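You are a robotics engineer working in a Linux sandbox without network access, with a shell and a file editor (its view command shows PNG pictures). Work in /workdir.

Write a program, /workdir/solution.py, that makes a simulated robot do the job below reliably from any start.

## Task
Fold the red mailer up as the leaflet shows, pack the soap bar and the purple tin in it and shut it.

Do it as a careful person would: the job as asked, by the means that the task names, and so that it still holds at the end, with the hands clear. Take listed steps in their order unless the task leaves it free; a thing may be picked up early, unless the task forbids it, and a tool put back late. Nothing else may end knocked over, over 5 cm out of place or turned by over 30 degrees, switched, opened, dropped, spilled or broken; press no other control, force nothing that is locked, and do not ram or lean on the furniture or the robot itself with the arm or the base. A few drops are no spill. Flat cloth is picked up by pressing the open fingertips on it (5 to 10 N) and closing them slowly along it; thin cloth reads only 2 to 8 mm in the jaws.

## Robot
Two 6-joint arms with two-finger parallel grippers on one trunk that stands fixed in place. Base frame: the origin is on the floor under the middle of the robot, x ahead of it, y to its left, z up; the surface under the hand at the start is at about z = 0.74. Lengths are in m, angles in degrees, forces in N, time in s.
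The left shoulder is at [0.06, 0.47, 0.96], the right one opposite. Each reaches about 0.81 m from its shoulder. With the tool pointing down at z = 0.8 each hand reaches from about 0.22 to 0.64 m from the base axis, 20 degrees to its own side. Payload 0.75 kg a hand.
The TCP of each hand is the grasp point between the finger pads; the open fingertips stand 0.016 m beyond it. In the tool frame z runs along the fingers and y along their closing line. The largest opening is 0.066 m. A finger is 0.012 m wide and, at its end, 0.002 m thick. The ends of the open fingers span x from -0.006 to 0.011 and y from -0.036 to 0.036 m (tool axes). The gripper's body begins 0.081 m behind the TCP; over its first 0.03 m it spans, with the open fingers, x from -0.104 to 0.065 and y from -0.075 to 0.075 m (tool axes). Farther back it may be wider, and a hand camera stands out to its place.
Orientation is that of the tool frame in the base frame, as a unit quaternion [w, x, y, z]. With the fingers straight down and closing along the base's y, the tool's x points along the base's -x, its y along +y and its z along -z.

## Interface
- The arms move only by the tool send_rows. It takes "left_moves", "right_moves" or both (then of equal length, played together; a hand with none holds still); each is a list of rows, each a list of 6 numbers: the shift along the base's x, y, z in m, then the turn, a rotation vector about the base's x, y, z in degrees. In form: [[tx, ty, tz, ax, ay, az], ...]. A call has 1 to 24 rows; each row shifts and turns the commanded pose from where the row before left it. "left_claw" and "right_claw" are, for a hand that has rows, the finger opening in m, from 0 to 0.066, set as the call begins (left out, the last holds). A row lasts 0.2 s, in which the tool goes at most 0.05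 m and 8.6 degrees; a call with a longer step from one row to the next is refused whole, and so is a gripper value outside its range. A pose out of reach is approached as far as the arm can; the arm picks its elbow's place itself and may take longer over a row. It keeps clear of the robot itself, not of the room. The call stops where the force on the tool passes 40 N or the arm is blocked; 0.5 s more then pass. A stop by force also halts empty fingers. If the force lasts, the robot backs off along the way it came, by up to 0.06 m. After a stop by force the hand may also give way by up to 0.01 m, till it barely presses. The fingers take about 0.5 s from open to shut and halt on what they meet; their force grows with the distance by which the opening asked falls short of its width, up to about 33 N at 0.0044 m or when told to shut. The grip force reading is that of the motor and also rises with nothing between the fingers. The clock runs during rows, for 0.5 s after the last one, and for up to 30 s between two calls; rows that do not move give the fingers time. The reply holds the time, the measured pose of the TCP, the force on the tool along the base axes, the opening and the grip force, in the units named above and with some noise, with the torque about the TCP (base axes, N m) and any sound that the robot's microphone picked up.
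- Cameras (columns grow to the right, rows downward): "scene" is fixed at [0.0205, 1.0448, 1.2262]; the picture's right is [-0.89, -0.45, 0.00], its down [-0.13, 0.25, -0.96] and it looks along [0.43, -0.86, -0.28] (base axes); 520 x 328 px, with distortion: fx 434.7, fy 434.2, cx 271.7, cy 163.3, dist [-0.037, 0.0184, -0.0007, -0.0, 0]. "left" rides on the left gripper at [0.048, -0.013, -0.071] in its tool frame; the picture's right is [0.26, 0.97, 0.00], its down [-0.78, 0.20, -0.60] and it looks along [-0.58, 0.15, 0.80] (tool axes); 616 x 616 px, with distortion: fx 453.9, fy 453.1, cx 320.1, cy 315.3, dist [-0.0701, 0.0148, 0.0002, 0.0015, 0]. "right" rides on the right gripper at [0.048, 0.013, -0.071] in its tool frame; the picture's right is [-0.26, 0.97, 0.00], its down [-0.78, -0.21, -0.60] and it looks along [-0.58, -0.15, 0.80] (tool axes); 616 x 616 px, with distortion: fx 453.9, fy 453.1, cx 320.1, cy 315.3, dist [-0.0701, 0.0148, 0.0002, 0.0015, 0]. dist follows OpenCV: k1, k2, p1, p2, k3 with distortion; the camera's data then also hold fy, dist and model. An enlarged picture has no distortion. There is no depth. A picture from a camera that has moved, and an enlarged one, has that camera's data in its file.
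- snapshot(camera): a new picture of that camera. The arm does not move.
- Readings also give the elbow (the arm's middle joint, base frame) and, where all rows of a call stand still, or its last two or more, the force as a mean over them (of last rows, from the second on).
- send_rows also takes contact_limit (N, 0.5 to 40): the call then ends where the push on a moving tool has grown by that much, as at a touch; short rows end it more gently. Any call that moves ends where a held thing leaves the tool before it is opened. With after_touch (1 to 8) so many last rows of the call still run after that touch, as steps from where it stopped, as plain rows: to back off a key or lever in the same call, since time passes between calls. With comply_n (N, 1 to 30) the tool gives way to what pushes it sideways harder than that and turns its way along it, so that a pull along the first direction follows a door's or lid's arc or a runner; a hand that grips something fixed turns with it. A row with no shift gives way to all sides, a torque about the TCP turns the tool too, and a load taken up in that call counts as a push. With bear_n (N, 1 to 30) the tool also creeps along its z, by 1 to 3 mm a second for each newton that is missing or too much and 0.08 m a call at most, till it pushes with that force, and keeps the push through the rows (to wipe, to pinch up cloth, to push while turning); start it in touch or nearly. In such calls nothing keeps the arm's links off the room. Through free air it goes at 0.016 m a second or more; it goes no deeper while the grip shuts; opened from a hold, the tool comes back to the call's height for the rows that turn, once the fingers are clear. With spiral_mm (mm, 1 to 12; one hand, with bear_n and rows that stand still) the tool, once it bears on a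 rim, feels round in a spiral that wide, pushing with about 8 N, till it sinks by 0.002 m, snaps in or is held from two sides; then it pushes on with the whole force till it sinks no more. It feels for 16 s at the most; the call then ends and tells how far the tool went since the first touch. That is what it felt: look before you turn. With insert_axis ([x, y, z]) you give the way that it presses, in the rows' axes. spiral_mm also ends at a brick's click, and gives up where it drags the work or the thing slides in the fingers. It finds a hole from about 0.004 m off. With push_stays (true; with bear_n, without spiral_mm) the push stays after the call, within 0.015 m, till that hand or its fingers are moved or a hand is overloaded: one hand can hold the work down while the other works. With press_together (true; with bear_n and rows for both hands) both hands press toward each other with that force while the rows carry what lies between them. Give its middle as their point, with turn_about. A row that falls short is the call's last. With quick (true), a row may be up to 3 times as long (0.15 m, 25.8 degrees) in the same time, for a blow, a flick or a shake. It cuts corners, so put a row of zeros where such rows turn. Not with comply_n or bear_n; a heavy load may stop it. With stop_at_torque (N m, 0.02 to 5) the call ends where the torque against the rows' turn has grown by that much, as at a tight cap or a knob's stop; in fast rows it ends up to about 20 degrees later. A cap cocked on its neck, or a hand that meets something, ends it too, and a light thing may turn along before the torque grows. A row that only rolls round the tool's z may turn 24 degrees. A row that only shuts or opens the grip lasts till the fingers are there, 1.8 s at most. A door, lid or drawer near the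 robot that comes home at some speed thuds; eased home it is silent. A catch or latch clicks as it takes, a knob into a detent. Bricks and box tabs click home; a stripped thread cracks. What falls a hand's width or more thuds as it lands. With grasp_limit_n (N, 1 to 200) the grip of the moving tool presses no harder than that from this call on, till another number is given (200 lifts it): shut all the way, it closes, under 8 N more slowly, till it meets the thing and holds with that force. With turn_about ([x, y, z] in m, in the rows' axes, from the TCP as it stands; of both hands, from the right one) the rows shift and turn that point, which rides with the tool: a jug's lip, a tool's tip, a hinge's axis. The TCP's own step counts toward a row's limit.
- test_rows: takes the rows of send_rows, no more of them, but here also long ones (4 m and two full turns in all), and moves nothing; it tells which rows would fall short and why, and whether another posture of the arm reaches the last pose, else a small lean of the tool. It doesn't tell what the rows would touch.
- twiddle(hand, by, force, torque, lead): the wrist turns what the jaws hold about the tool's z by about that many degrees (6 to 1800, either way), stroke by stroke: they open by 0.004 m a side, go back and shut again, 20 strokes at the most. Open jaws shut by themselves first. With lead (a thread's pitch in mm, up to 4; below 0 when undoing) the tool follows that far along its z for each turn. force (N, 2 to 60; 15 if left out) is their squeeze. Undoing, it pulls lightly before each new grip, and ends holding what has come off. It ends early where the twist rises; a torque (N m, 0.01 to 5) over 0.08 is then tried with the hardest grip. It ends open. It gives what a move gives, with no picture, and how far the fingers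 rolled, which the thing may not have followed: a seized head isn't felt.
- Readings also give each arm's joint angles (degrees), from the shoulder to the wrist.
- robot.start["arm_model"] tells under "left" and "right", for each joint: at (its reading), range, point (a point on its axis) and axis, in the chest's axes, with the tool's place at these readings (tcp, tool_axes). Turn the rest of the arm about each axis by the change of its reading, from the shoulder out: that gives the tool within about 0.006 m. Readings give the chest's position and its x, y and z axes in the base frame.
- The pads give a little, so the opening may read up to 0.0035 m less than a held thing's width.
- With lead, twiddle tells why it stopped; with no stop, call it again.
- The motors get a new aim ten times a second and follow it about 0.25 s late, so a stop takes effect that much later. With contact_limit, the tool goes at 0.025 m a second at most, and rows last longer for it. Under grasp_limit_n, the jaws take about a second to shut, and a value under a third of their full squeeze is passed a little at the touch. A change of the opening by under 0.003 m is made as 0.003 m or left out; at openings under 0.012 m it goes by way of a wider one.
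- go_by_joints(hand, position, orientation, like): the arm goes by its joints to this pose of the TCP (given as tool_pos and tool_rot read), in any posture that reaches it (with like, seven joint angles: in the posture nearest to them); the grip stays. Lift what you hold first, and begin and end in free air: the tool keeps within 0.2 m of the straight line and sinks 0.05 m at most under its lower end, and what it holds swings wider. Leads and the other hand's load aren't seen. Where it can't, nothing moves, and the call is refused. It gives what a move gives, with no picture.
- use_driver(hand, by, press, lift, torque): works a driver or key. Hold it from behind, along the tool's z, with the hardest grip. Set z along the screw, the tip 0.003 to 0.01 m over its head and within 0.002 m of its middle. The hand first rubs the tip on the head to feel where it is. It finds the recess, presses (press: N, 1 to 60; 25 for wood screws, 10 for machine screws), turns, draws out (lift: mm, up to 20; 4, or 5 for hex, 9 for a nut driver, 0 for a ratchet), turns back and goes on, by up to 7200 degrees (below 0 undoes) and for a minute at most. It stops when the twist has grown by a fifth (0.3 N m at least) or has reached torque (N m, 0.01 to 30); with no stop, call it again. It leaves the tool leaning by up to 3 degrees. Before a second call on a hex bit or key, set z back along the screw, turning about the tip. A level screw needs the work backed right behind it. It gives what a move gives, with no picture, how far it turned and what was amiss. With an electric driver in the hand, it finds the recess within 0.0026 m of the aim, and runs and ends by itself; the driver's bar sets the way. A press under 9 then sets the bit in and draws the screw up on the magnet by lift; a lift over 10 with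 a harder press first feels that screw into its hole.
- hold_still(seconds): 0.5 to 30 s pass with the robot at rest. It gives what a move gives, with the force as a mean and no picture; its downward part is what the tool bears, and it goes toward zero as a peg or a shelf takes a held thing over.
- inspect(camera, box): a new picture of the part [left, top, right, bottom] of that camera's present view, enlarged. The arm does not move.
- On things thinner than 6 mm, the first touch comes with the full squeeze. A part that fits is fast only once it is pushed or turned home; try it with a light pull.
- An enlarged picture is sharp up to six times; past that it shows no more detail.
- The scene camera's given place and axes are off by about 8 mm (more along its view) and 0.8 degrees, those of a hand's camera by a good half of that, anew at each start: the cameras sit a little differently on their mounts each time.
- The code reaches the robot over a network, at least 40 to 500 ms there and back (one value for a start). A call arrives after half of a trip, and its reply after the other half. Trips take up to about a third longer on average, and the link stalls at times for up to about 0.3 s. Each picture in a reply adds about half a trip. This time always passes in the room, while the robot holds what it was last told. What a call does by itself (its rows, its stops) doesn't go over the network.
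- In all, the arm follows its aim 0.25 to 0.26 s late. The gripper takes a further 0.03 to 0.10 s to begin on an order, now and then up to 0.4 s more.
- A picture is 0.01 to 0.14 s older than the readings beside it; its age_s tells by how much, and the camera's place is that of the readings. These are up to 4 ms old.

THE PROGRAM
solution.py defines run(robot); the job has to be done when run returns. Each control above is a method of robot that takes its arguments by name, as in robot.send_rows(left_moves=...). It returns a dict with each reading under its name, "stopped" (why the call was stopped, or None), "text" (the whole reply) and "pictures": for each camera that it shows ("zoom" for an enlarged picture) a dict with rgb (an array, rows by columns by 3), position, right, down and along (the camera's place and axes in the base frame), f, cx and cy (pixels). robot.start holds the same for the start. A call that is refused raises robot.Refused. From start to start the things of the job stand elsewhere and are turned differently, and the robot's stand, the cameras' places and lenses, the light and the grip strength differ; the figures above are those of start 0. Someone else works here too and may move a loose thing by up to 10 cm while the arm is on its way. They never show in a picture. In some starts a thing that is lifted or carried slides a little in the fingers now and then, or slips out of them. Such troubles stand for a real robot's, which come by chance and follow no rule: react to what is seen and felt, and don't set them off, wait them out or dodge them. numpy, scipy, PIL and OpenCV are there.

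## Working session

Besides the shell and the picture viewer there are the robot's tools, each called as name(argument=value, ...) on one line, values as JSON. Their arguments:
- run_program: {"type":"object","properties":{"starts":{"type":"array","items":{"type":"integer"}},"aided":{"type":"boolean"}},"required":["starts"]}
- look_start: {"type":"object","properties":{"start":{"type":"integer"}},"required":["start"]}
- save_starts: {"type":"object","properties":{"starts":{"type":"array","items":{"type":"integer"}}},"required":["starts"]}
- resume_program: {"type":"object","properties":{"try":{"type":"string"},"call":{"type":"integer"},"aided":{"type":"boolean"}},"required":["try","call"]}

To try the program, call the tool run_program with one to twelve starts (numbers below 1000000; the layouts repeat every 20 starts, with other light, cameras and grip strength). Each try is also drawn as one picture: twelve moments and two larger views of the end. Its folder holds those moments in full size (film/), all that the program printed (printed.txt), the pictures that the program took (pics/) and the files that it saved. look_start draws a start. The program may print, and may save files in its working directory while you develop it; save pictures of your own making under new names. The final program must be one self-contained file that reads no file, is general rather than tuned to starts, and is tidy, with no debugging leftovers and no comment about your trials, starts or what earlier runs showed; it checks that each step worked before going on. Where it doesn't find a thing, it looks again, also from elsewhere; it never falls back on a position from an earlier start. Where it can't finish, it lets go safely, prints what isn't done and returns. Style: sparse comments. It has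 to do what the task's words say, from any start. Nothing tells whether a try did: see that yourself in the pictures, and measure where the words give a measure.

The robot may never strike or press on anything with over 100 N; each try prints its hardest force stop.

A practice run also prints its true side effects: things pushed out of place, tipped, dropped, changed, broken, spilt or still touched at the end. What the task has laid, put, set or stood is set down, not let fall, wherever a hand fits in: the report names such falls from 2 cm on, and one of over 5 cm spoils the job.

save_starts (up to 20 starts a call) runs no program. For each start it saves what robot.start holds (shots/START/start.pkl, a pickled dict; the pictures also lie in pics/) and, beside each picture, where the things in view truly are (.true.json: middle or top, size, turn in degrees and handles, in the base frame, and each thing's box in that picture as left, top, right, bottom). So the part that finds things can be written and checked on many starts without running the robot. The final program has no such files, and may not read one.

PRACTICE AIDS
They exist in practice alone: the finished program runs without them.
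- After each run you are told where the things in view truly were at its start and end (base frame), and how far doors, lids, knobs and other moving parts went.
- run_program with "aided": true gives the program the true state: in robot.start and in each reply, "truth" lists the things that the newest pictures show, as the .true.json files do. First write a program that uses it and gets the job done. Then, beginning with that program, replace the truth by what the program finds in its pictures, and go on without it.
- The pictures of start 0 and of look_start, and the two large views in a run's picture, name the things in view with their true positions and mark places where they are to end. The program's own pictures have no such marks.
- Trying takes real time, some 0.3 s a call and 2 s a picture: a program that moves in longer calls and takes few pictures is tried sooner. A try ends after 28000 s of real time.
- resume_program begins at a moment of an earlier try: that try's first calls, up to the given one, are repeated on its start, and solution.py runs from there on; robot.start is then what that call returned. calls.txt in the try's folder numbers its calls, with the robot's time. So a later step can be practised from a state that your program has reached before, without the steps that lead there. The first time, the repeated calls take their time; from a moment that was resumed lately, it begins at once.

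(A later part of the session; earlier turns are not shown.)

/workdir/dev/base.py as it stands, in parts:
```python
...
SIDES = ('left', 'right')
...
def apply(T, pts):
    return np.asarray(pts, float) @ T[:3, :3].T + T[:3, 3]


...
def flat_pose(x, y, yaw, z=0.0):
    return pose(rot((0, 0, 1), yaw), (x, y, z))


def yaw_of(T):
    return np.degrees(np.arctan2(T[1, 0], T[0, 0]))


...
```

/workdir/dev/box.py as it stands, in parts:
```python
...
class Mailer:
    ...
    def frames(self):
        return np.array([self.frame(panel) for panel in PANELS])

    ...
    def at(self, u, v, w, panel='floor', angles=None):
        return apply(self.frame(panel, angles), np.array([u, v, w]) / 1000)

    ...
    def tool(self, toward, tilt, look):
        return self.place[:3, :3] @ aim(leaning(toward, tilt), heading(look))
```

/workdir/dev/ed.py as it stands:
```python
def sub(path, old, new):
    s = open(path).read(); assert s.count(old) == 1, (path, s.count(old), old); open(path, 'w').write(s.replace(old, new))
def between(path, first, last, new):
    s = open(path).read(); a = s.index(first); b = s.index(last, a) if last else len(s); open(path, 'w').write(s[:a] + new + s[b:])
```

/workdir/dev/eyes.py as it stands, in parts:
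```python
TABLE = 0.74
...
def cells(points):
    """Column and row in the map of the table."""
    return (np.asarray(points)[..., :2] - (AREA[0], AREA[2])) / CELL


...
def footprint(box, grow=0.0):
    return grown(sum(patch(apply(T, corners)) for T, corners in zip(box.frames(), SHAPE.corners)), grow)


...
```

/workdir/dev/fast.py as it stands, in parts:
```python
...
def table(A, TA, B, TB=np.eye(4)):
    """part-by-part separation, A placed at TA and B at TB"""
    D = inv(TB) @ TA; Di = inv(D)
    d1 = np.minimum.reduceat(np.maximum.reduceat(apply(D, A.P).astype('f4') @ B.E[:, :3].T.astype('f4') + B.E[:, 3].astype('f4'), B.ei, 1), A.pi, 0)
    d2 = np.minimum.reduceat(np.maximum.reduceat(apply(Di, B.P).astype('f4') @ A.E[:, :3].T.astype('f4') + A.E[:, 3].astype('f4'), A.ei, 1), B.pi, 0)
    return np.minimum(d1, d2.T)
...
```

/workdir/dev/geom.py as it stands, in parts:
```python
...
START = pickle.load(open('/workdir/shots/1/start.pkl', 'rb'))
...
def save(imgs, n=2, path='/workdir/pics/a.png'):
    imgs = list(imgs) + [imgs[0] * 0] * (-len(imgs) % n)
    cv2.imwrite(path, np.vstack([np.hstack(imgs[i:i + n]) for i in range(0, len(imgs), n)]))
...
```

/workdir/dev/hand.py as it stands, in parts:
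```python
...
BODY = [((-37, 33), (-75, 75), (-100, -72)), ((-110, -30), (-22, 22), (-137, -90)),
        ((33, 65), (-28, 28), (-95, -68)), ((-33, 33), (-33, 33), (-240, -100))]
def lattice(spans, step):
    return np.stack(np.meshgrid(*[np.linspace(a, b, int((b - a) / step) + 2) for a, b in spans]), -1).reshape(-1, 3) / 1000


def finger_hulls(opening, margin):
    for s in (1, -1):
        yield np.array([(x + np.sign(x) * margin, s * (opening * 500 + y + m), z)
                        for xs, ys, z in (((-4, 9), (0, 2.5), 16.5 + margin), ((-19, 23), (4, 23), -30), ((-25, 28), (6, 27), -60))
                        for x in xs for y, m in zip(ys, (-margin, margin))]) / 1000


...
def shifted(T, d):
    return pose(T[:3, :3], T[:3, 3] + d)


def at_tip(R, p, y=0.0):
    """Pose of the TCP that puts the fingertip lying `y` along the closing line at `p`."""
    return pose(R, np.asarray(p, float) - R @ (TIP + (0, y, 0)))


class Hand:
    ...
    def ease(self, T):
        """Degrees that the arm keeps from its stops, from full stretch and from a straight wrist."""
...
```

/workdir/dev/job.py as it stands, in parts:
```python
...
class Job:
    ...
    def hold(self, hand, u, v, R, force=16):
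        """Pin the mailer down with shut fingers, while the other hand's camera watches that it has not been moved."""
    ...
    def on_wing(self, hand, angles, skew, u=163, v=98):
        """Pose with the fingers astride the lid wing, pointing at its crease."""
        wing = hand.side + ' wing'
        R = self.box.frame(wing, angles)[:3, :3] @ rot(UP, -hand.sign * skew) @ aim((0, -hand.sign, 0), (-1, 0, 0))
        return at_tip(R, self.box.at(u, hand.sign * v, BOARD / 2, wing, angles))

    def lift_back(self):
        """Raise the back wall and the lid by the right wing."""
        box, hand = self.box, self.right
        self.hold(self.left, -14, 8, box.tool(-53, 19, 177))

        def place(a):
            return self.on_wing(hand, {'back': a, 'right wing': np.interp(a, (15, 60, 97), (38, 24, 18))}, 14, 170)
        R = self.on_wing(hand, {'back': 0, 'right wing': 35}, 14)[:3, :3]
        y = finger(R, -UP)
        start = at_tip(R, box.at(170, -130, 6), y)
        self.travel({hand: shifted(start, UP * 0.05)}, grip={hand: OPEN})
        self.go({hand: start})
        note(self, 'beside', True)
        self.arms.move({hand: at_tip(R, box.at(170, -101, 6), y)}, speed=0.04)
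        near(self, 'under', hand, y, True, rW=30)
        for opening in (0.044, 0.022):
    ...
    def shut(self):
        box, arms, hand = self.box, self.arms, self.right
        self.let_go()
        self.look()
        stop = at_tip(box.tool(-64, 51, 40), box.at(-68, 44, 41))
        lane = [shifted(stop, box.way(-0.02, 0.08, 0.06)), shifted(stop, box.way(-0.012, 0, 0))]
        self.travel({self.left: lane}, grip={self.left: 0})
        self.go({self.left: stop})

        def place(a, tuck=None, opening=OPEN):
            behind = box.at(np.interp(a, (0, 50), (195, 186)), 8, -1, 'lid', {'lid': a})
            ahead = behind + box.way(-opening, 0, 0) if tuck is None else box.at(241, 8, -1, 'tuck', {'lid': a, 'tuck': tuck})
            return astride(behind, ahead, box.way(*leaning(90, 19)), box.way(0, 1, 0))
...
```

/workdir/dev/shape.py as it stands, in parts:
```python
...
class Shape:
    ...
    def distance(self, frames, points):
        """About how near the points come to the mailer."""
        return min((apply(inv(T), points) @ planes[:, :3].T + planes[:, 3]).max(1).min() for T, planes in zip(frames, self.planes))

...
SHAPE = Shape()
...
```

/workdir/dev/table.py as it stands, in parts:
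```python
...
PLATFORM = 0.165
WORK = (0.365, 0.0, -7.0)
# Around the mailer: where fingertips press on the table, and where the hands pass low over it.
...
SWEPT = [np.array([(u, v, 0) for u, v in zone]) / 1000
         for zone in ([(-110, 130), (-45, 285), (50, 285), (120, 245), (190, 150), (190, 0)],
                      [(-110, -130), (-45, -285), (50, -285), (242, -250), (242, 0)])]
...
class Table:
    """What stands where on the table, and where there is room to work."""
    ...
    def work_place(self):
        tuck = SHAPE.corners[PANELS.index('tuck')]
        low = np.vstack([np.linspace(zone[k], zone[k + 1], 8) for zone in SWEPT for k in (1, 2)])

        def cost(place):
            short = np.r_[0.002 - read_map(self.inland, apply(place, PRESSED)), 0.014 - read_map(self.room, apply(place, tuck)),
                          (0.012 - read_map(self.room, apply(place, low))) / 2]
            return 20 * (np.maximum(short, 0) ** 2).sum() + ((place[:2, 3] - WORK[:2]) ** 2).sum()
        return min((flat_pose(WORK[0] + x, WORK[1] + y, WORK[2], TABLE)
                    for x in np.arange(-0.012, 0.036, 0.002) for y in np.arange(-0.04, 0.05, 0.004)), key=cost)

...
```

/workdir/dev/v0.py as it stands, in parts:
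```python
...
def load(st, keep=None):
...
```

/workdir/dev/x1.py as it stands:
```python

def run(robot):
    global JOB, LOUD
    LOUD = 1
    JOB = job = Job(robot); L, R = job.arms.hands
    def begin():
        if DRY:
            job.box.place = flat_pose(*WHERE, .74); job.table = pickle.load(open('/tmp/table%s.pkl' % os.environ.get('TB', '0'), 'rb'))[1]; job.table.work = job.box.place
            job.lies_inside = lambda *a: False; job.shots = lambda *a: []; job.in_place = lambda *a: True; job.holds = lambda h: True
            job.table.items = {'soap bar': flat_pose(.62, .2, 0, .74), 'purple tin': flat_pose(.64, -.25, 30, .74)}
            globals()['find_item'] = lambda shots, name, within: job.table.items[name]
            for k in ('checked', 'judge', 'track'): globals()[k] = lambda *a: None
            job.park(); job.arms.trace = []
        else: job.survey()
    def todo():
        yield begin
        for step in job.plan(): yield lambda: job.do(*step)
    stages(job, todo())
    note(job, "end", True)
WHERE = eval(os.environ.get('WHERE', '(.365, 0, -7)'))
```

```bash
cd /workdir; cat > /tmp/e5.py <<'EOF'
exec(open('/workdir/dev/ed.py').read())
J='/workdir/dev/job.py'
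sub(J, """        self.hold(self.left, -14, 8, box.tool(-53, 19, 177))

""", """        self.hold(self.left, -14, 8, box.tool(-53, 19, 177))
        skew = max((14, 7, 0), key=lambda skew: min(hand.ease(self.on_wing(hand, {'back': 0, 'right wing': 38}, skew, 170)), 10))

""")
sub(J, "(38, 24, 18))}, 14, 170)", "(38, 24, 18))}, skew, 170)")
sub(J, "'right wing': 35}, 14)[:3, :3]", "'right wing': 35}, skew)[:3, :3]")
EOF
python3 /tmp/e5.py; (UPTO=5 WHERE='(.385,.04,-2)' TB=18 python3 dev/dry.py dev/job.py dev/x1.py 1 2>&1 | cut -c1-220 | head -70)
```

```text
-- 1 raise the front wall 
over       l body 24 block-lW@0.5; l table 23 block-@0.5 | q [67, 58, 52, -5, 63, -19]
down       r[F+6] l body 24 block-lW@1.0; l table 23 block-@1.0 | q [67, 59, 52, -5, 62, -19]
in         r[F-1] l body 24 block-lW@1.0; l table 23 block-@1.0; hands 29 cam-rail@1.0 | q [67, 59, 51, -5, 62, -19]
at 6       r[F-2] l body 24 block-lW@1.0; l table 23 block-@1.0; hands 27 cam-rail@1.0 | q [67, 59, 51, -5, 63, -20]
at 16      r[F-2] l body 24 block-lW@1.0; l table 23 block-@1.0; hands 27 cam-rail@1.0 | q [67, 58, 50, -5, 64, -20]
at 28      r[F-2] l body 24 block-lW@1.0; l table 23 block-@1.0; hands 27 cam-rail@1.0 | q [66, 58, 49, -5, 66, -20]
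at 42      r[F-2] l body 24 block-lW@1.0; l table 23 block-@1.0; hands 27 cam-rail@1.0 | q [65, 58, 47, -5, 68, -21]
off        l body 24 block-lW@1.0; l table 23 block-@1.0 | q [66, 56, 49, -5, 68, -21]
-- 2 fold the front wall 
down       l body 24 block-lW@0.0; l table 23 block-@0.0 | q [67, 45, 79, -13, 43, -15]
under      l body 24 block-lW@1.0; l table 23 block-@1.0 | q [66, 46, 78, -12, 43, -16]
at 30      r[F-0] l body 24 block-lW@0.5; l table 23 block-@0.5 | q [65, 45, 77, -9, 45, -13]
at 50      r[F-1] l body 24 block-lW@0.5; l table 23 block-@0.5 | q [62, 44, 76, -4, 48, -11]
at 70      r[F-3] l body 24 block-lW@0.5; l table 23 block-@0.5 | q [60, 44, 74, 0, 50, -8]
at 95      r[F-1] l body 24 block-lW@0.5; l table 23 block-@0.5 | q [57, 43, 76, 2, 45, -11]
at 120     r[F-1] l body 24 block-lW@0.5; l table 23 block-@0.5 | q [55, 43, 78, 6, 40, -13]
at 135     r[F+0] l body 24 block-lW@1.0; l table 23 block-@1.0 | q [53, 44, 79, 8, 37, -15]
hard 6     r[F-9] l body 24 block-lW@1.0; l table 23 block-@1.0 | q [53, 45, 79, 10, 36, -17]
hard 6     r[F-9] l body 24 block-lW@1.0; l table 23 block-@1.0 | q [53, 45, 79, 10, 36, -17]
hard 6     r[F-9] l body 24 block-lW@1.0; l table 23 block-@1.0 | q [53, 45, 79, 10, 36, -17]
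hard 6     r[F-9] l body 24 block-lW@1.0; l table 23 block-@1.0 | q [53, 45, 79, 10, 36, -17]
hard 6     r[F-9] l body 24 block-lW@1.0; l table 23 block-@1.0 | q [53, 45, 79, 10, 36, -17]
hard 6     r[F-9] l body 24 block-lW@1.0; l table 23 block-@1.0 | q [53, 45, 79, 10, 36, -17]
hard 6     r[F-9] l body 24 block-lW@1.0; l table 23 block-@1.0 | q [53, 45, 79, 10, 36, -17]
off        r[F-3] l body 24 block-lW@0.1; l table 23 block-@0.1 | q [54, 32, 86, 8, 41, -13]
-- 3 raise the right wing 
over       l[lid-1] l table 29 rail-@0.8; r lim 5 q2-@1.0 | q [40, 65, 39, -1, 63, 43]
down       l[lid-1] r[lid+6 rW+6] l table 29 rail-@1.0; r lim 5 q2-@1.0 | q [40, 65, 39, -1, 63, 43]
in         l[lid-1] r[lid+5 rW-1] l table 29 rail-@1.0; r lim 3 q2-@1.0 | q [41, 67, 35, -1, 65, 44]
at 7       l[lid-1] r[rW-2] l table 29 rail-@1.0; r lim 3 q2-@1.0 | q [41, 67, 34, -1, 66, 44]
at 20      l[lid-1] r[rW-2] l table 29 rail-@1.0; r lim 3 q2-@1.0 | q [41, 67, 33, -1, 67, 44]
at 35      l[lid-1] r[rW-2] l table 29 rail-@1.0; r lim 2 q2-@1.0 | q [42, 68, 29, -1, 71, 44]
at 52      l[lid-1] r[rW-2] l table 29 rail-@1.0; r MISS -33 -@1.0; r lim 0 q2-@1.0 | q [42, 70, 18, -1, 77, 45]
off        l[lid-1] l table 29 rail-@1.0; r lim 1 q2-@1.0 | q [42, 69, 24, -1, 75, 45]
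-- 4 raise the back wall 
beside     l[lid-1 F+4] l body 9 rail-lFe@0.6; l table 29 rail-@0.0; r table 22 rail-@1.0; r lim 1 q2-@0.0 | q [24, 57, 68, 71, 51, 160]
under      l[F+4] l body 9 rail-lFe@0.5; r table 22 rail-@0.5 | q [27, 60, 63, 69, 50, 164]
pinched    l[F+4] r[rW-2] l body 9 rail-lFe@0.3; r table 20 rail-@1.0 | q [28, 55, 71, 72, 43, 154]
at 25      l[F+4] r[rW-3] l body 9 rail-lFe@0.3; r table 28 rail-@0.3 | q [30, 47, 87, 97, 35, 117]
at 50      l[F+4] r[rW-7] l body 9 rail-lFe@0.2; r body 26 block-rI@1.0; r table 29 block-@1.0 | q [32, 42, 102, 130, 46, 64]
at 75      l[F+4] r[rW-4] l body 9 rail-lFe@0.2; r body 9 block-rt1@1.0; r table 12 block-@1.0 | q [34, 42, 111, 143, 63, 30]
at 97      l[F+4] r[rW-1] l body 9 rail-lFe@0.2; r body -6 block-rI@1.0; r table -4 block-@1.0 | q [37, 45, 116, 145, 77, 4]
back       l[F+4] r[rW-7] l body 9 rail-lFe@0.1; r body -0 block-rI@0.1; r table 2 block-@0.1 | q [32, 42, 105, 135, 51, 54]
off        l[F+4] l body 9 rail-lFe@0.2; r body 20 block-rI@0.2; r table 23 block-@0.2 | q [28, 37, 115, 132, 56, 52]
-- 5 fold the back wall 
beside     l[lT+4] r[rW-2 lid+2] l body 21 rail-lFe@0.0; l table 24 block-@0.8; r body 12 rail-rW@1.0; r table 17 cam-@1.0; r lim 3 q2-@1.0 | q [27, 67, 53, 73, 72, -85]
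at 75      l[lT+4] r[lid-2 rW-2] l table 24 block-@0.2; r body 15 rail-rW@0.2; r table 26 cam-@0.2; r lim 5 q2-@1.0 | q [30, 65, 47, 63, 81, -93]
at 100     l[lT+4] r[lid-0 rW-0] l body 25 cam-lW@1.0; l table 24 block-@0.2; r body 24 rail-rW@0.2; r lim 4 q2-@0.8 | q [33, 66, 41, 52, 88, -102]
at 118     l[lT+4] r[lid+2] l body 4 cam-lW@1.0; l table 24 block-@0.3; r lim 5 q2-@0.3 | q [36, 63, 46, 49, 87, -109]
at 130     l[lT+4] r[lid+1] l body 9 cam-lW@0.5; l table 24 block-@0.5 | q [37, 61, 52, 49, 84, -111]
at 136     l[lT+4] r[B+3 lid+1] l body 20 rail-lW@1.0; l table 24 block-@1.0 | q [37, 62, 51, 49, 83, -112]
at 142     l[lT+4] r[B+1 lid+2] l body 27 rail-lW@1.0; l table 24 block-@1.0 | q [36, 64, 50, 49, 83, -112]
hard 6     l[lT+4] r[B-6 lid-4 rBe+5 rW+5] l body 27 rail-lW@1.0; l table 24 block-@1.0 | q [37, 63, 51, 49, 82, -113]
hard 6     l[lT+4] r[B-6 lid-4 rBe+5 rW+5] l body 27 rail-lW@1.0; l table 24 block-@1.0 | q [37, 63, 51, 49, 82, -113]
hard 6     l[lT+4] r[B-6 lid-4 rBe+5 rW+5] l body 27 rail-lW@1.0; l table 24 block-@1.0 | q [37, 63, 51, 49, 82, -113]
hard 6     l[lT+4] r[B-6 lid-4 rBe+5 rW+5] l body 27 rail-lW@1.0; l table 24 block-@1.0 | q [37, 63, 51, 49, 82, -113]
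hard 6     l[lT+4] r[B-6 lid-4 rBe+5 rW+5] l body 27 rail-lW@1.0; l table 24 block-@1.0 | q [37, 63, 51, 49, 82, -113]
hard 6     l[lT+4] r[B-6 lid-4 rBe+5 rW+5] l body 27 rail-lW@1.0; l table 24 block-@1.0 | q [37, 63, 51, 49, 82, -113]
hard 6     l[lT+4] r[B-6 lid-4 rBe+5 rW+5] l body 27 rail-lW@1.0; l table 24 block-@1.0 | q [37, 63, 51, 49, 82, -113]
back       l[lT+4] r[B+2 lid-1 rW+5] l body 5 cam-lW@0.4; l table 24 block-@0.1; r lim 4 q2-@0.7 | q [29, 65, 48, 64, 80, -92]
off        l[lT+4] l table 24 block-@0.2; r lim 6 q2-@0.2 | q [22, 62, 49, 61, 87, -92]
end         | q [31, -1, 115, 14, 60, -50] [31, -1, 115, 14, 60, -50]
```

```bash
cd /workdir; cat > /tmp/e6.py <<'EOF'
exec(open('/workdir/dev/ed.py').read())
J='/workdir/dev/job.py'
sub(J, "max((14, 7, 0), key", "max((14, 10, 7), key")
T='/workdir/dev/table.py'
sub(T, """        return min((flat_pose(WORK[0] + x, WORK[1] + y, WORK[2], TABLE)
""", """        return min((flat_pose(WORK[0] + x, WORK[1] + y, WORK[2] - 140 * y, TABLE)
""")
sub(T, "WORK = (0.365, 0.0, -7.0)", "WORK = (0.362, 0.0, -8.0)")
EOF
python3 /tmp/e6.py; cat > /tmp/t3.py <<'EOF'
import types, pickle, glob
exec(open('/workdir/dev/geom.py').read())
for f in ['dev/box.py', 'dev/shape.py', 'dev/eyes.py', 'dev/table.py']: exec(open('/workdir/' + f).read())
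ims = []
for d in sorted(glob.glob('/workdir/runs/054_*')):
    ck = sorted(glob.glob(d + '/ck*.pkl'), key=lambda p: int(p.split('ck')[-1][:-4]))[0]
    t = Table.__new__(Table); t.__dict__.update(pickle.load(open(ck, 'rb'))[3]['table'])
    w = t.work_place(); print(d[-7:], t.work[:2, 3].round(3), '->', w[:2, 3].round(3), yaw_of(w))
    im = np.dstack([(t.inland > 0) * 120] * 3).astype(np.uint8); im[t.room < 0] = (0, 0, 255)
    b = Mailer(w); im[footprint(b)] = (200, 40, 40)
    for z in SWEPT: cv2.polylines(im, [cells(apply(w, z)).astype(np.int32)], False, (0, 255, 0))
    ims.append(im.transpose(1, 0, 2)[::-1, ::-1])
Image = __import__('PIL.Image').Image
Image.fromarray(np.vstack([np.hstack(ims[:4]), np.hstack(ims[4:])])).save('/workdir/pics/a.png')
EOF
python3 /tmp/t3.py; grep -hE 'LOOK' runs/054_start{3,4,8,9,15,17}/log.txt | grep -E 'F=|rW=' | cut -c1-80 | head -40
```

```text
start15 [ 0.4 -0. ] -> [ 0.4 -0. ] -7.999999999999996
start17 [ 0.4 -0. ] -> [ 0.4 -0. ] -6.8799999999999955
start18 [0.4 0. ] -> [0.4 0. ] -13.03999999999999
_start3 [ 0.4 -0. ] -> [ 0.4 -0. ] -7.999999999999996
_start4 [ 0.4 -0. ] -> [ 0.4 -0. ] -7.999999999999996
_start7 [0.4 0. ] -> [0.4 0. ] -13.599999999999989
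_start8 [ 0.4 -0. ] -> [ 0.4 -0. ] -7.999999999999996
_start9 [0.4 0. ] -> [ 0.4 -0. ] -7.999999999999996
143: LOOK 0.63 (0.370 -0.002) -6.1 err (0 -1) -0.2 F=1
161: LOOK 0.63 (0.371 -0.002) -6.2 err (0 -0) -0.3 F=1
178: LOOK 0.65 (0.374 -0.002) -6.0 err (0 -0) -0.2 F=21/19
206: LOOK 0.65 (0.374 -0.002) -5.3 err (0 -0) 0.3 F=93/84 lFe=-4/-1 rFe=0
233: LOOK 0.68 (0.377 -0.005) -3.5 err (0 -1) -0.5 F=93/84 rW=6
262: LOOK 0.71 (0.380 -0.008) -2.2 err (0 -1) 0.1 F=93/84 rW=36/34
293: LOOK 0.80 (0.380 -0.009) -1.7 err (1 -0) -0.3 F=93/84 B=51 rW=26
327: LOOK 0.84 (0.379 -0.009) -2.1 err (0 -0) 0.1 F=93/80 B=87 lBe=-11 rBe=-11
353: LOOK 0.86 (0.379 -0.009) -2.1 err (0 -0) -0.2 F=93/80 B=70 rBe=90
372: LOOK 0.83 (0.376 -0.009) -2.1 err (3 -1) 0.0 F=75/72 rFe=94
420: LOOK 0.81 (0.378 -0.007) -2.0 err (1 -1) -0.1 F=72 lFe=83/96
441: LOOK 0.79 (0.376 -0.009) -2.1 err (1 -0) -0.3 F=87/84 lFe=83/96
459: LOOK 0.74 (0.375 -0.007) -1.7 err (1 -0) -0.3 B=86/71 lFe=83/96 rW=-0
90: LOOK 0.75 (0.368 -0.006) -4.7 err (-0 0) -0.0 F=1
105: LOOK 0.74 (0.370 -0.006) -4.5 err (-0 0) -0.3 F=3
123: LOOK 0.78 (0.375 -0.005) -3.8 err (0 0) -0.1 F=27/25
150: LOOK 0.66 (0.374 -0.005) -2.1 err (0 0) 0.5 F=93/84 lFe=-6/-0 rFe=-0
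177: LOOK 0.73 (0.376 -0.009) -0.5 err (1 0) -0.1 F=93/84 lFe=-6/-0 rW=26
210: LOOK 0.84 (0.376 -0.010) -0.6 err (1 0) 0.1 F=93/84 B=51 lFe=-6/-0 rW=25
244: LOOK 0.83 (0.372 -0.012) -2.5 err (-0 1) -0.0 F=93/84 B=85 lFe=-6/-0 lBe=-6
267: LOOK 0.89 (0.372 -0.013) -2.5 err (0 1) 0.4 F=94/84 B=69 lFe=-5/-0 rBe=91
283: LOOK 0.88 (0.373 -0.013) -2.4 err (0 1) 0.1 F=73/72 lFe=-5/-0 rFe=94
324: LOOK 0.82 (0.371 -0.010) -2.4 err (1 -0) 0.3 F=71 lFe=97/95
345: LOOK 0.90 (0.374 -0.012) -1.4 err (0 1) 0.0 F=86
360: LOOK 0.84 (0.374 -0.012) -1.3 err (0 1) -0.3 B=85/69 rW=-0
196: LOOK 0.63 (0.373 -0.003) -5.6 err (0 -0) -0.1 F=15
211: LOOK 0.68 (0.375 -0.004) -4.7 err (0 -0) -0.1 F=25
240: LOOK 0.74 (0.377 -0.005) -2.8 err (0 -0) 0.5 F=81 lFe=-3/-1 rFe=-0
273: LOOK 0.72 (0.377 -0.005) -2.8 err (0 0) -0.5 F=88 lFe=-12 rFe=-12
303: LOOK 0.73 (0.379 -0.006) -2.0 err (1 0) -0.3 rW=27
334: LOOK 0.80 (0.377 -0.006) -2.6 err (1 0) 0.3 B=52 rW=25
410: LOOK 0.82 (0.375 -0.006) -2.9 err (2 1) 0.0 F=73 rFe=95
457: LOOK 0.83 (0.378 -0.003) -2.8 err (-1 0) -0.0 F=73 lFe=102/100 rBe=93/89
483: LOOK 0.87 (0.377 -0.005) -3.1 err (0 -0) 0.0 F=89
501: LOOK 0.78 (0.377 -0.005) -2.9 err (0 0) -0.5 B=87/71 rW=-0
751: LOOK 0.74 (0.370 0.002) -7.6 err (-2 0) 0.2 rW=48
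769: LOOK 0.63 (0.370 0.002) -7.3 err (-1 0) 0.4 rW=48/92
787: LOOK 0.76 (0.371 0.001) -7.7 err (-2 1) 0.8 rW=91
116: LOOK 0.68 (0.357 0.004) -5.9 err (1 1) 0.2 F=26/23
143: LOOK 0.70 (0.361 0.003) -2.4 err (1 1) 0.2 F=90/81 lFe=-8/-1 rFe=-4/-1
```

View /workdir/pics/a.png

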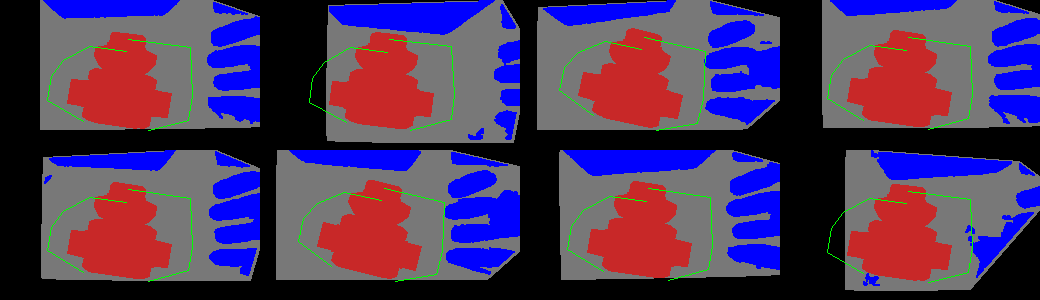

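```bash
cd /workdir; sed -i "s/print(d\[-7:\], t.work\[:2, 3\].round(3), '->', w\[:2, 3\].round(3), yaw_of(w))/print(d[-7:], '%.3f %.3f %.1f' % (*w[:2,3], yaw_of(w)))/" /tmp/t3.py; python3 /tmp/t3.py; for w in '(.378,.038,-13.3)' '(.388,.033,-7)' '(.376,-.012,-1)' '(.355,.005,-11)'; do (WHERE=$w TB=0 python3 dev/dry.py dev/job.py dev/x1.py 1 2>&1 | grep -E '^--|MISS|lim|Error|Traceback|TROUBLE|table -|body -|hands -' | grep -B1 -vE '^--' | grep -v '^--$' | sed -E 's/\| q.*//; s/[lr]\[[^]]*\]//g; s/[lr] (body|table) [0-9]+ [^;]*;?//g; s/hands [0-9]+ [^;]*;?//; s/  +/ /g' | uniq | cut -c1-100 > "/tmp/dry_$w.txt") & done; wait; for f in /tmp/dry_\(*; do echo "== $f"; cat "$f" | tr '\n' '|' | cut -c1-1500; echo; done
```

```text
start15 0.364 -0.000 -8.0
start17 0.362 -0.008 -6.9
start18 0.376 0.036 -13.0
_start3 0.370 -0.000 -8.0
_start4 0.362 -0.000 -8.0
_start7 0.372 0.040 -13.6
_start8 0.366 -0.000 -8.0
_start9 0.356 -0.000 -8.0
== /tmp/dry_(.355,.005,-11).txt
-- 6 fold the right back ear |at 140 r body -1 rail-rW@1.0; |at 152 r body -8 rail-rW@1.0; |-- 14 lock the left wall |roll 5.0 l body -2 block-lid@1.0 |roll 6.0 l body -7 block-lid@1.0 |pinch l body -4 block-lid@0.5 |pinch l body -0 block-lid@1.0 |ease 8 l body -1 block-lid@1.0 |open l body -1 block-lid@0.5 |-- 17 lock the right wall |roll 5.0 r body -2 block-lid@1.0 |roll 6.0 r body -7 block-lid@1.0 |pinch r body -4 block-lid@0.5 |pinch r body -0 block-lid@1.0 |ease 8 r body -1 block-lid@1.0 |open r body -1 block-lid@0.5 |

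== /tmp/dry_(.376,-.012,-1).txt
-- 6 fold the right back ear |at 140 r body -1 rail-rW@1.0; |at 152 r body -8 rail-rW@1.0; |-- 14 lock the left wall |roll 5.0 l body -2 block-lid@1.0 |roll 6.0 l body -7 block-lid@1.0 |pinch l body -4 block-lid@0.5 |pinch l body -0 block-lid@1.0 |ease 8 l body -1 block-lW@1.0 |open l body -1 block-lid@0.5 |-- 17 lock the right wall |roll 5.0 r body -2 block-lid@1.0 |roll 6.0 r body -7 block-lid@1.0 |pinch r body -4 block-lid@0.5 |pinch r body -0 block-lid@1.0 |ease 8 r body -1 block-lid@1.0 |open r body -1 block-lid@0.5 |-- 24 fold the left wing |off l dq -26 -@0.6; l MISS -1532 -@1.0; l lim 0 q4-@0.7 |-- 25 fold the tuck flap |behind l MISS -1343 -@0.0; l lim 0 q4-@0.0; l dq -15 -@0.1 |-- 26 shut the lid |behind l plat 22 cam-p@0.8; l dq -47 -@0.8; l q5 7 -@0.8; l MISS -1103 -@0.8; l lim 0 q6-@0.8 |at 15 l MISS -1044 -@0.3; l q5 7 -@0.3; l lim 0 q4-@0.3 |at 32 l MISS -1044 -@0.5; l q5 7 -@0.5; l lim 0 q4-@0.5 |at 42 l MISS -1044 -@1.0; l q5 7 -@1.0; l lim 0 q4-@1.0 |astride l MISS -1044 -@0.1; l q5 7 -@0.1; l lim 0 q4-@0.1 |guide 47 l MISS -1044 -@0.3; l q5 7 -@0.3; l lim 0 q4-@0.3 |guide 48 l MISS -1044 -@0.5; l q5 7 -@0.5; l lim 0 q4-@0.5 |guide 50 l MISS -1044 -@0.5; l q5 7 -@0.5; l lim 0 q4-@0.5 |guide 62 l MISS -1044 -@0.3; l q5 7 -@0.3; l lim 0 q4-@0.3 |guide 73 l MISS -1044 -@0.5; l q5 7 -@0.5; l lim 0 q4-@0.5; r dq -20 -@1.0; |upright l MISS -1044 -@0.2; l q5 7 -@0.2; l lim 0 q4-@0.2; r dq -18 -@0.2; |shut l MISS -1044 -@1.0; l q5 7 -@1.0; l lim 0 q4-@1.0 |off l MIS

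== /tmp/dry_(.378,.038,-13.3).txt
-- 6 fold the right back ear |at 140 r body -1 rail-rW@1.0; |at 152 r body -8 rail-rW@1.0; |-- 12 raise the left flap |over r lim 6 q6-@0.8 |down r lim 6 q6-@1.0 |in r lim 6 q6-@1.0 |at 7 r lim 6 q6-@1.0 |at 20 r lim 6 q6-@1.0 |at 40 r lim 6 q6-@0.5 |at 62 r lim 6 q6-@0.5 |off r lim 6 q6-@1.0 |-- 13 stand the left wall |beside r lim 6 q6-@0.0 |wedge r lim 6 q6-@0.3 |at 18 r lim 6 q6-@0.5 |at 50 r lim 6 q6-@0.3 |at 80 r lim 6 q6-@0.3 |at 94 r lim 6 q6-@0.5; |back r lim 6 q6-@0.2; |off r lim 6 q6-@0.1 |-- 14 lock the left wall |open r lim 6 q6-@0.0 |roll 0.5 r lim 6 q6-@0.3 |roll 1.0 r lim 6 q6-@0.3 |roll 1.5 r lim 6 q6-@1.0 |roll 2.0 r lim 6 q6-@1.0 |roll 2.5 r lim 6 q6-@0.5 |roll 3.0 r lim 6 q6-@1.0 |roll 5.0 l body -2 block-lid@1.0 |roll 6.0 l body -7 block-lid@1.0 |pinch l body -4 block-lid@0.5 |pinch l body -0 block-lid@1.0 |ease 8 l body -1 block-lid@1.0 |open l body -1 block-lid@0.5 |-- 17 lock the right wall |roll 5.0 r body -2 block-lid@1.0 |roll 6.0 r body -7 block-lid@1.0 |pinch r body -4 block-lid@0.5 |pinch r body -0 block-lid@1.0 |ease 8 r body -1 block-lid@1.0 |open r body -1 block-lid@0.5 |

== /tmp/dry_(.388,.033,-7).txt
-- 6 fold the right back ear |at 140 r body -1 rail-rW@1.0; |at 152 r body -8 rail-rW@1.0; |-- 14 lock the left wall |roll 5.0 l body -2 block-lid@1.0 |roll 6.0 l body -7 block-lid@1.0 |pinch l body -4 block-lid@0.5 |pinch l body -0 block-lid@1.0 |ease 8 l body -1 block-lid@1.0 |open l body -1 block-lid@0.5 |-- 17 lock the right wall |roll 5.0 r body -2 block-lid@1.0 |roll 6.0 r body -7 block-lid@1.0 |pinch r body -4 block-lid@0.5 |pinch r body -0 block-lid@1.0 |ease 8 r body -1 block-lid@1.0 |open r body -1 block-lid@0.5 |
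```

```bash
cd /workdir; rm /tmp/dry_\(*; for w in '(.372,-.008,-3)' '(.372,.045,-17)' '(.385,.04,-10)' '(.352,-.012,-3.5)'; do (WHERE=$w TB=0 python3 dev/dry.py dev/job.py dev/x1.py 18 2>&1 | grep -E '^--|MISS|lim|Error|Traceback|TROUBLE|table -|body -|hands -' | grep -B1 -vE '^--' | grep -v '^--$' | sed -E 's/\| q.*//; s/[lr]\[[^]]*\]//g; s/[lr] (body|table) [0-9]+ [^;]*;?//g; s/hands [0-9]+ [^;]*;?//; s/  +/ /g' | uniq | cut -c1-100 > "/tmp/dry_$w.txt") & done; wait; for f in /tmp/dry_\(*; do echo "== $f"; cat "$f" | tr '\n' '|' | cut -c1-500; echo; done; WHERE='(.372,-.008,-3)' python3 dev/dry.py dev/job.py dev/x1.py 24 2>&1 | sed -E 's/[lr]\[[^]]*\]//g' | cut -c1-170 | head -32
```

```text
== /tmp/dry_(.352,-.012,-3.5).txt
-- 26 shut the lid |behind l plat 2 cam-p@0.8; r plat 13 block-p@0.0; l dq -45 -@0.8; l q5 7 -@0.8; l lim 0 q6-@0.8; l M|at 15 l plat 23 cam-p@0.3; l MISS -1037 -@0.3; l q5 7 -@0.3; l lim 0 q4-@0.3 |at 32 l plat 23 cam-p@0.5; l MISS -1037 -@0.5; l q5 7 -@0.5; l lim 0 q4-@0.5 |at 42 l plat 23 cam-p@1.0; l MISS -1037 -@1.0; l q5 7 -@1.0; l lim 0 q4-@1.0 |astride l plat 23 cam-p@0.1; l MISS -1037 -@0.1; l q5 7 -@0.1; l lim 0 q4-@0.1 |guide 47 l plat 23 cam-p@0.3; l MISS -1037 -@0.3; l q5 7 -@0.3; l

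== /tmp/dry_(.372,-.008,-3).txt
-- 26 shut the lid |behind l plat 20 cam-p@0.8; l dq -49 -@0.8; l q5 3 -@0.8; l MISS -1099 -@0.8; l lim 0 q6-@0.8 |at 15 l MISS -1021 -@0.3; l q5 3 -@0.3; l lim 0 q4-@0.3 |at 32 l MISS -1021 -@0.5; l q5 3 -@0.5; l lim 0 q4-@0.5 |at 42 l MISS -1021 -@1.0; l q5 3 -@1.0; l lim 0 q4-@1.0 |astride l MISS -1021 -@0.1; l q5 3 -@0.1; l lim 0 q4-@0.1 |guide 47 l MISS -1021 -@0.3; l q5 3 -@0.3; l lim 0 q4-@0.3 |guide 48 l MISS -1021 -@0.5; l q5 3 -@0.5; l lim 0 q4-@0.5 |guide 50 l MISS -1021 -@0.5; l q5 3

== /tmp/dry_(.372,.045,-17).txt
-- 20 crease the tuck flap |at 100 r lim 3 q4-@1.0 |back r lim 3 q4-@0.1 |

== /tmp/dry_(.385,.04,-10).txt

-- 24 fold the left wing 
behind      r body 12 cam-rW@0.0 | q [21, 43, 97, 95, 70, -133]
at 65        r body 12 cam-rW@0.5 | q [25, 41, 101, 99, 68, -135]
at 90        r body 12 cam-rW@0.5 | q [27, 42, 101, 100, 67, -135]
at 110       r body 12 cam-rW@1.0 | q [28, 42, 99, 101, 66, -134]
at 130       r body 12 cam-rW@1.0 | q [29, 43, 97, 102, 65, -133]
at 143       r body 12 cam-rW@1.0 | q [30, 44, 96, 102, 65, -132]
at 152       r body 12 cam-rW@1.0 | q [30, 44, 95, 102, 64, -132]
back 132     r body 12 cam-rW@1.0 | q [29, 43, 97, 102, 65, -133]
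back 106     r body 12 cam-rW@1.0 | q [28, 42, 100, 101, 66, -134]
back 76      r body 12 cam-rW@0.5 | q [26, 41, 101, 100, 68, -135]
off         r body 12 cam-rW@0.2 | q [18, 37, 106, 94, 72, -136]
-- 25 fold the tuck flap 
behind      r body 12 cam-rW@0.0 | q [39, 41, 57, 33, 70, 119]
at 65        r body 12 cam-rW@0.5 | q [40, 37, 66, 34, 64, 117]
at 90        r body 12 cam-rW@0.5 | q [40, 37, 69, 35, 61, 116]
at 108       r body 12 cam-rW@1.0 | q [40, 38, 70, 36, 60, 115]
at 125       r body 12 cam-rW@1.0 | q [40, 39, 70, 36, 59, 114]
back 108     r body 12 cam-rW@1.0 | q [40, 38, 70, 36, 60, 114]
back 87      r body 12 cam-rW@1.0 | q [40, 37, 69, 35, 62, 116]
back 62      r body 12 cam-rW@0.5 | q [40, 37, 65, 34, 65, 117]
off         r body 12 cam-rW@0.2 | q [37, 32, 65, 34, 71, 118]
-- 26 shut the lid 
behind       l plat 20 cam-p@0.8; r body 12 cam-rW@0.0; l dq -49 -@0.8; l q5 3 -@0.8; l MISS -1099 -@0.8; l lim 0 q6-@0.8 | q [49, 41, 61, 13, 63, -43]
at 15        l MISS -1021 -@0.3; l q5 3 -@0.3; l lim 0 q4-@0.3 | q [51, 36, 70, 13, 59, -41]
at 32        l body 22 rail-tuck@1.0; l MISS -1021 -@0.5; l q5 3 -@0.5; l lim 0 q4-@0.5 | q [53, 34, 75, 13, 55, -39]
at 42        l body 26 rail-tuck@1.0; l MISS -1021 -@1.0; l q5 3 -@1.0; l lim 0 q4-@1.0 | q [55, 34, 78, 13, 53, -39]
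astride      l body 26 rail-tuck@0.1; l MISS -1021 -@0.1; l q5 3 -@0.1; l lim 0 q4-@0.1 | q [46, 45, 60, 33, 77, -45]
guide 47     l body 28 rail-tuck@0.3; l MISS -1021 -@0.3; l q5 3 -@0.3; l lim 0 q4-@0.3 | q [50, 39, 69, 23, 64, -44]
guide 48     l body 29 rail-lid@1.0; l MISS -1021 -@0.5; l q5 3 -@0.5; l lim 0 q4-@0.5 | q [54, 35, 77, 14, 53, -40]
guide 50     l body 29 rail-lid@1.0; l MISS -1021 -@0.5; l q5 3 -@0.5; l lim 0 q4-@0.5 | q [57, 32, 84, 2, 42, -33]
guide 62     l body 29 rail-lid@0.3; l MISS -1021 -@0.3; l q5 3 -@0.3; l lim 0 q4-@0.3 | q [63, 31, 93, -21, 30, -13]
```

```bash
cd /workdir; python3 dev/dry.py dev/job.py dev/x1.py 26 2>&1 | sed -E 's/[lr]\[[^]]*\]//g' | cut -c1-170 | head -22; cat > /tmp/t4.py <<'EOF'
import types, pickle
exec(open('/workdir/dev/geom.py').read())
for f in ['dev/box.py', 'dev/shape.py', 'dev/eyes.py', 'dev/table.py', 'dev/job.py']: exec(open('/workdir/' + f).read())
job = Job(types.SimpleNamespace(start=START)); hand = job.left; box = job.box
W = [(.362, 0, -8), (.352, -.012, -3), (.372, -.008, -3), (.372, .045, -17), (.385, .04, -9), (.353, .005, -12)]
P = [p for p in pickle.load(open('/tmp/poses.pkl', 'rb')) if p[0] == 26 and p[2] == 'right' and abs(p[3][1, 3]) < .08][::4]
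box.angle.update({'front': 89, 'back': 91})
for s in SIDES: box.angle.update({s + ' outer': 90, s + ' top': 81, s + ' inner': 98, s + ' front ear': 90, s + ' back ear': 90, s + ' wing': 92})
from scipy.spatial import cKDTree
DENSE = np.vstack([lattice(sp, 10) for sp in BODY] + [np.linspace(h[k], h[k + 8], 6) for h in finger_hulls(0, 0) for k in range(4)])
RIGHT = cKDTree(np.vstack([apply(p[3], np.vstack([lattice(sp, 12) for sp in BODY] + list(finger_hulls(.06, 0)))) for p in P]))
out = []
for toward in (-50, -60, -70, -80):
  for tilt in (35, 45, 55, 62):
    for look in range(-180, 180, 20):
        box.place = flat_pose(0, 0, 0, 0)
        T = at_tip(box.tool(toward, tilt, look), box.at(-68, 44, 41)); pts = apply(T, DENSE)
        hands = RIGHT.query(pts)[0].min(); table = pts[:, 2].min()
        far = apply(T, DENSE[DENSE[:, 2] < -.01]); lid = 1
        if hands < .015 or table < .015: continue
        for a, t in ((40, 45), (48, 70), (50, 108), (62, 108), (73, 106), (90, 90)):
            box.angle.update(lid=a, tuck=t); lid = min(lid, SHAPE.distance(box.frames(), far))
        if lid < .008: continue
        ease, plat = 99, 1
        for w in W:
            B = flat_pose(*w, .74); ease = min(ease, hand.ease(B @ T), hand.ease(B @ shifted(T, np.array([-.02, .08, .06]))))
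            for S in (T, shifted(T, np.array([-.012, 0, 0]))):
                q = apply(B @ S, DENSE); plat = min(plat, np.maximum(q[:, 0] - .165, q[:, 2] - .85).min())
            if ease < 5: break
        if ease >= 5 and plat > .005: out.append((min(ease / 20, plat / .025, lid / .02, hands / .03), toward, tilt, look, round(ease), round(plat * 1e3), round(lid * 1e3), round(hands * 1e3), round(table * 1e3)))
for o in sorted(out)[::-1][:10]: print(o)
EOF
python3 /tmp/t4.py
```

```text
-- 26 shut the lid 
behind       r body 12 cam-rW@0.0; r plat 20 block-p@0.0 | q [50, 40, 63, 12, 62, -37]
at 15         | q [53, 36, 70, 11, 58, -35]
at 32        l body 22 rail-tuck@1.0 | q [55, 35, 75, 11, 54, -33]
at 42        l body 26 rail-tuck@1.0 | q [56, 34, 77, 11, 52, -32]
astride      l body 26 rail-tuck@0.1 | q [47, 44, 62, 34, 73, -41]
guide 47     l body 28 rail-tuck@0.3 | q [52, 39, 70, 22, 62, -38]
guide 48     l body 29 rail-lid@1.0 | q [55, 35, 76, 12, 52, -33]
guide 50     l body 29 rail-lid@1.0 | q [59, 33, 82, -1, 43, -25]
guide 62     l body 29 rail-lid@0.3 | q [65, 32, 90, -24, 33, -5]
guide 73     hands 16 rail-block@1.0 | q [69, 34, 96, -52, 29, 21]
upright      hands 18 rail-block@0.2 | q [58, 37, 82, 11, 45, -32]
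shut          | q [58, 38, 82, 12, 44, -32]
shut          | q [58, 38, 82, 12, 43, -33]
off          | q [57, 29, 83, 10, 52, -31]
later        | q [44, 11, 142, 133, 29, -56]
end         | q [31, -1, 115, 14, 60, -50]
(np.float64(0.36922721995338526), -60, 55, 0, 22, 9, 10, 30, 25)
(np.float64(0.253850455241712), -60, 55, 20, 22, 6, 10, 31, 28)
```

```bash
cd /workdir; sed -i 's/for toward in (-50, -60, -70, -80):/for toward in (-56, -60, -64, -68, -72, -76):/; s/for tilt in (35, 45, 55, 62):/for tilt in (47, 51, 55, 59, 63):/; s/for look in range(-180, 180, 20):/for look in range(-30, 50, 10):/; s/if lid < .008: continue/if lid < .004: continue/; s/DENSE\[:, 2\] < -.01/DENSE[:, 2] < -.025/' /tmp/t4.py; python3 /tmp/t4.py
```

```text
(np.float64(0.533972330757447), -64, 51, 10, 16, 14, 11, 27, 35)
(np.float64(0.5133458099498855), -64, 55, 10, 23, 13, 11, 32, 27)
(np.float64(0.5024025442481511), -68, 51, 20, 17, 17, 10, 26, 38)
(np.float64(0.5023435739006759), -68, 51, -30, 17, 15, 10, 19, 36)
(np.float64(0.4997119702797478), -64, 55, 0, 23, 14, 10, 32, 26)
(np.float64(0.4846925815640535), -64, 51, 20, 16, 12, 10, 26, 37)
(np.float64(0.48087795715493487), -68, 51, 30, 17, 16, 10, 23, 36)
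(np.float64(0.4794893717750454), -68, 59, 30, 18, 14, 10, 36, 20)
(np.float64(0.4707150155060284), -68, 55, 10, 24, 18, 9, 33, 27)
(np.float64(0.4538037187781629), -68, 55, 30, 21, 15, 9, 29, 28)
```

```bash
cd /workdir; sed -i 's/box.tool(-64, 51, 40), box.at(-68, 44, 41)/box.tool(-66, 54, 12), box.at(-68, 44, 41)/' dev/job.py; for w in '(.352,-.012,-3)' '(.362,0,-8)' '(.372,.045,-17)'; do echo $w; WHERE=$w python3 dev/dry.py dev/job.py dev/x1.py 26 2>&1 | sed -E 's/r\[[^]]*\]//g; s/\| q.*//' | cut -c1-150 | grep -vE '^[a-z0-9 ]*$' | tr -s ' ' | tr '\n' '|'; echo; done; cat dev/resume.txt 2>/dev/null; cat dev/rec.py
```

```text
(.352,-.012,-3)
-- 26 shut the lid |behind l[F+1 lFe+6] l table 29 rail-@0.8; l plat 0 cam-p@0.8; r body 12 cam-rW@0.0; r plat 14 block-p@0.0; l dq -39 -@0.8; l MISS -919 -@0.8; l q|at 15 l[F+1 lFe+6] l table 29 rail-@0.3; l plat 27 cam-p@0.3; l MISS -859 -@0.3; l q5 13 -@0.3; l lim 0 q4-@0.3 |at 32 l[F+1 lFe+6] l body 29 rail-tuck@1.0; l table 29 rail-@0.5; l plat 27 cam-p@0.5; l MISS -859 -@0.5; l q5 13 -@0.5; l lim 0 q4-@0.5 |at 42 l[F+1 lFe+6] l body 29 rail-tuck@1.0; l table 29 rail-@1.0; l plat 27 cam-p@1.0; l MISS -859 -@1.0; l q5 13 -@1.0; l lim 0 q4-@1.0 |astride l[F+1 lFe+6] l body 30 rail-tuck@0.1; l table 29 rail-@0.1; l plat 27 cam-p@0.1; l MISS -859 -@0.1; l q5 13 -@0.1; l lim 0 q4-@0.1 |guide 47 l[F+1 lFe+6] l table 29 rail-@0.3; l plat 27 cam-p@0.3; l MISS -859 -@0.3; l q5 13 -@0.3; l lim 0 q4-@0.3 |guide 48 l[F+1 lFe+6] l table 29 rail-@0.5; l plat 27 cam-p@0.5; l MISS -859 -@0.5; l q5 13 -@0.5; l lim 0 q4-@0.5 |guide 50 l[F+1 lFe+6] l table 29 rail-@0.5; l plat 27 cam-p@0.5; l MISS -859 -@0.5; l q5 13 -@0.5; l lim 0 q4-@0.5 |guide 62 l[F+1 lFe+6] l table 29 rail-@0.3; l plat 27 cam-p@0.3; l MISS -859 -@0.3; l q5 13 -@0.3; l lim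 0 q4-@0.3 |guide 73 l[F+1 lFe+6] l table 29 rail-@0.5; l plat 27 cam-p@0.5; l MISS -859 -@0.5; l q5 13 -@0.5; l lim 0 q4-@0.5; r dq -18 -@1.0; hands 18 rail-b|upright l[F+1 lFe+6] l table 29 rail-@0.2; l plat 27 cam-p@0.2; l MISS -859 -@0.2; l q5 13 -@0.2; l lim 0 q4-@0.2; r dq -16 -@0.2; hands 25 rail-b|shut l[F+1 lFe+6] l table 29 rail-@1.0; l plat 27 cam-p@1.0; l MISS -859 -@1.0; l q5 13 -@1.0; l lim 0 q4-@1.0 |shut l[F+1 lFe+6] l table 29 rail-@1.0; l plat 27 cam-p@1.0; l MISS -859 -@1.0; l q5 13 -@1.0; l lim 0 q4-@1.0 |off l[F+1 lFe+6] l table 29 rail-@0.1; l plat 27 cam-p@0.1; l MISS -859 -@0.1; l q5 13 -@0.1; l lim 0 q4-@0.1 |later l[F+0 lFe+4] l table 29 rail-@0.0; l plat 0 cam-p@0.8; l MISS -1337 -@0.8; l q5 4 -@1.0; l lim 0 q4-@0.0; l dq -106 -@0.9 |end l plat 30 cam-p@0.1 |
(.362,0,-8)
-- 26 shut the lid |behind l[F+1 lFe+6] l table 29 rail-@0.8; r body 12 cam-rW@0.0; r plat 16 block-p@0.0 |at 15 l[F+1 lFe+6] l table 29 rail-@0.3 |at 32 l[F+1 lFe+6] l body 29 rail-tuck@1.0; l table 29 rail-@0.5 |at 42 l[F+1 lFe+6] l body 29 rail-tuck@1.0; l table 29 rail-@1.0 |astride l[F+1 lFe+6] l body 30 rail-tuck@0.1; l table 29 rail-@0.1 |guide 47 l[F+1 lFe+6] l table 29 rail-@0.3 |guide 48 l[F+1 lFe+6] l table 29 rail-@0.5 |guide 50 l[F+1 lFe+6] l table 29 rail-@0.5 |guide 62 l[F+1 lFe+6] l table 29 rail-@0.3 |guide 73 l[F+1 lFe+6] l table 29 rail-@0.5; hands 18 rail-block@1.0 |upright l[F+1 lFe+6] l table 29 rail-@0.2; hands 25 rail-block@0.2 |shut l[F+1 lFe+6] l table 29 rail-@1.0 |shut l[F+1 lFe+6] l table 29 rail-@1.0 |off l[F+1 lFe+6] l table 29 rail-@0.1 |later l[F+1 lFe+6] l table 29 rail-@0.0 |
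(.372,.045,-17)
-- 26 shut the lid |behind l[F+1 lFe+6] l table 29 rail-@0.7; r body 12 cam-rW@0.0; r plat 16 block-p@0.0 |at 15 l[F+1 lFe+6] l table 29 rail-@0.3 |at 32 l[F+1 lFe+6] l body 29 rail-tuck@1.0; l table 29 rail-@0.5 |at 42 l[F+1 lFe+6] l body 29 rail-tuck@1.0; l table 29 rail-@1.0 |astride l[F+1 lFe+6] l body 30 rail-tuck@0.1; l table 29 rail-@0.1 |guide 47 l[F+1 lFe+6] l table 29 rail-@0.3 |guide 48 l[F+1 lFe+6] l table 29 rail-@0.5 |guide 50 l[F+1 lFe+6] l table 29 rail-@0.5 |guide 62 l[F+1 lFe+6] l table 29 rail-@0.3 |guide 73 l[F+1 lFe+6] l table 29 rail-@0.5; hands 18 rail-block@1.0 |upright l[F+1 lFe+6] l table 29 rail-@0.2; hands 25 rail-block@0.2 |shut l[F+1 lFe+6] l table 29 rail-@1.0 |shut l[F+1 lFe+6] l table 29 rail-@1.0 |off l[F+1 lFe+6] l table 29 rail-@0.1 |later l[F+1 lFe+6] l table 29 rail-@0.0 |
047_start1 780


class Recorder:
    def __init__(self, robot):
        import shutil
        self.robot, self.Refused, self.n, self.upto = robot, robot.Refused, 0, 0
        self.start, self.saved, self.things, self.fresh = robot.start, None, {}, []
        if 'arm_model' not in robot.start or robot.start['time'] > 0.5:
            folder, upto = open('/workdir/dev/resume.txt').read().split()
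            self.upto = int(upto); self.tape = open('/workdir/runs/%s/tape.pkl' % folder, 'rb')
            self.start = pickle.load(self.tape)
            path = '/workdir/runs/%s/ck%s.pkl' % (folder, upto)
            if os.path.exists(path): self.saved = pickle.load(open(path, 'rb')); self.n = self.upto
        self.out = open('tape.pkl', 'wb'); pickle.dump(self.start, self.out)
    def see(self, r):
        self.fresh = r.get('truth', []); self.things.update({t['name']: t for t in self.fresh})
    def __getattr__(self, name):
        def call(**k):
            if name == 'test_rows': return self.robot.test_rows(**k)
            self.n += 1
            if self.n <= self.upto:
                was, r = pickle.load(self.tape)
                assert was == name, (self.n, was, name)
                if self.n == self.upto: log('---- resumed at', self.n)
            else:
                r = dict(getattr(self.robot, name)(**k))
            pickle.dump((name, r), self.out); self.out.flush(); self.see(r)
            return r
        return call
_run = run
def run(robot):
    global REC
    REC = Recorder(robot)
    try: _run(REC)
    except Exception:
        import traceback; log(traceback.format_exc()[-1500:])
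```

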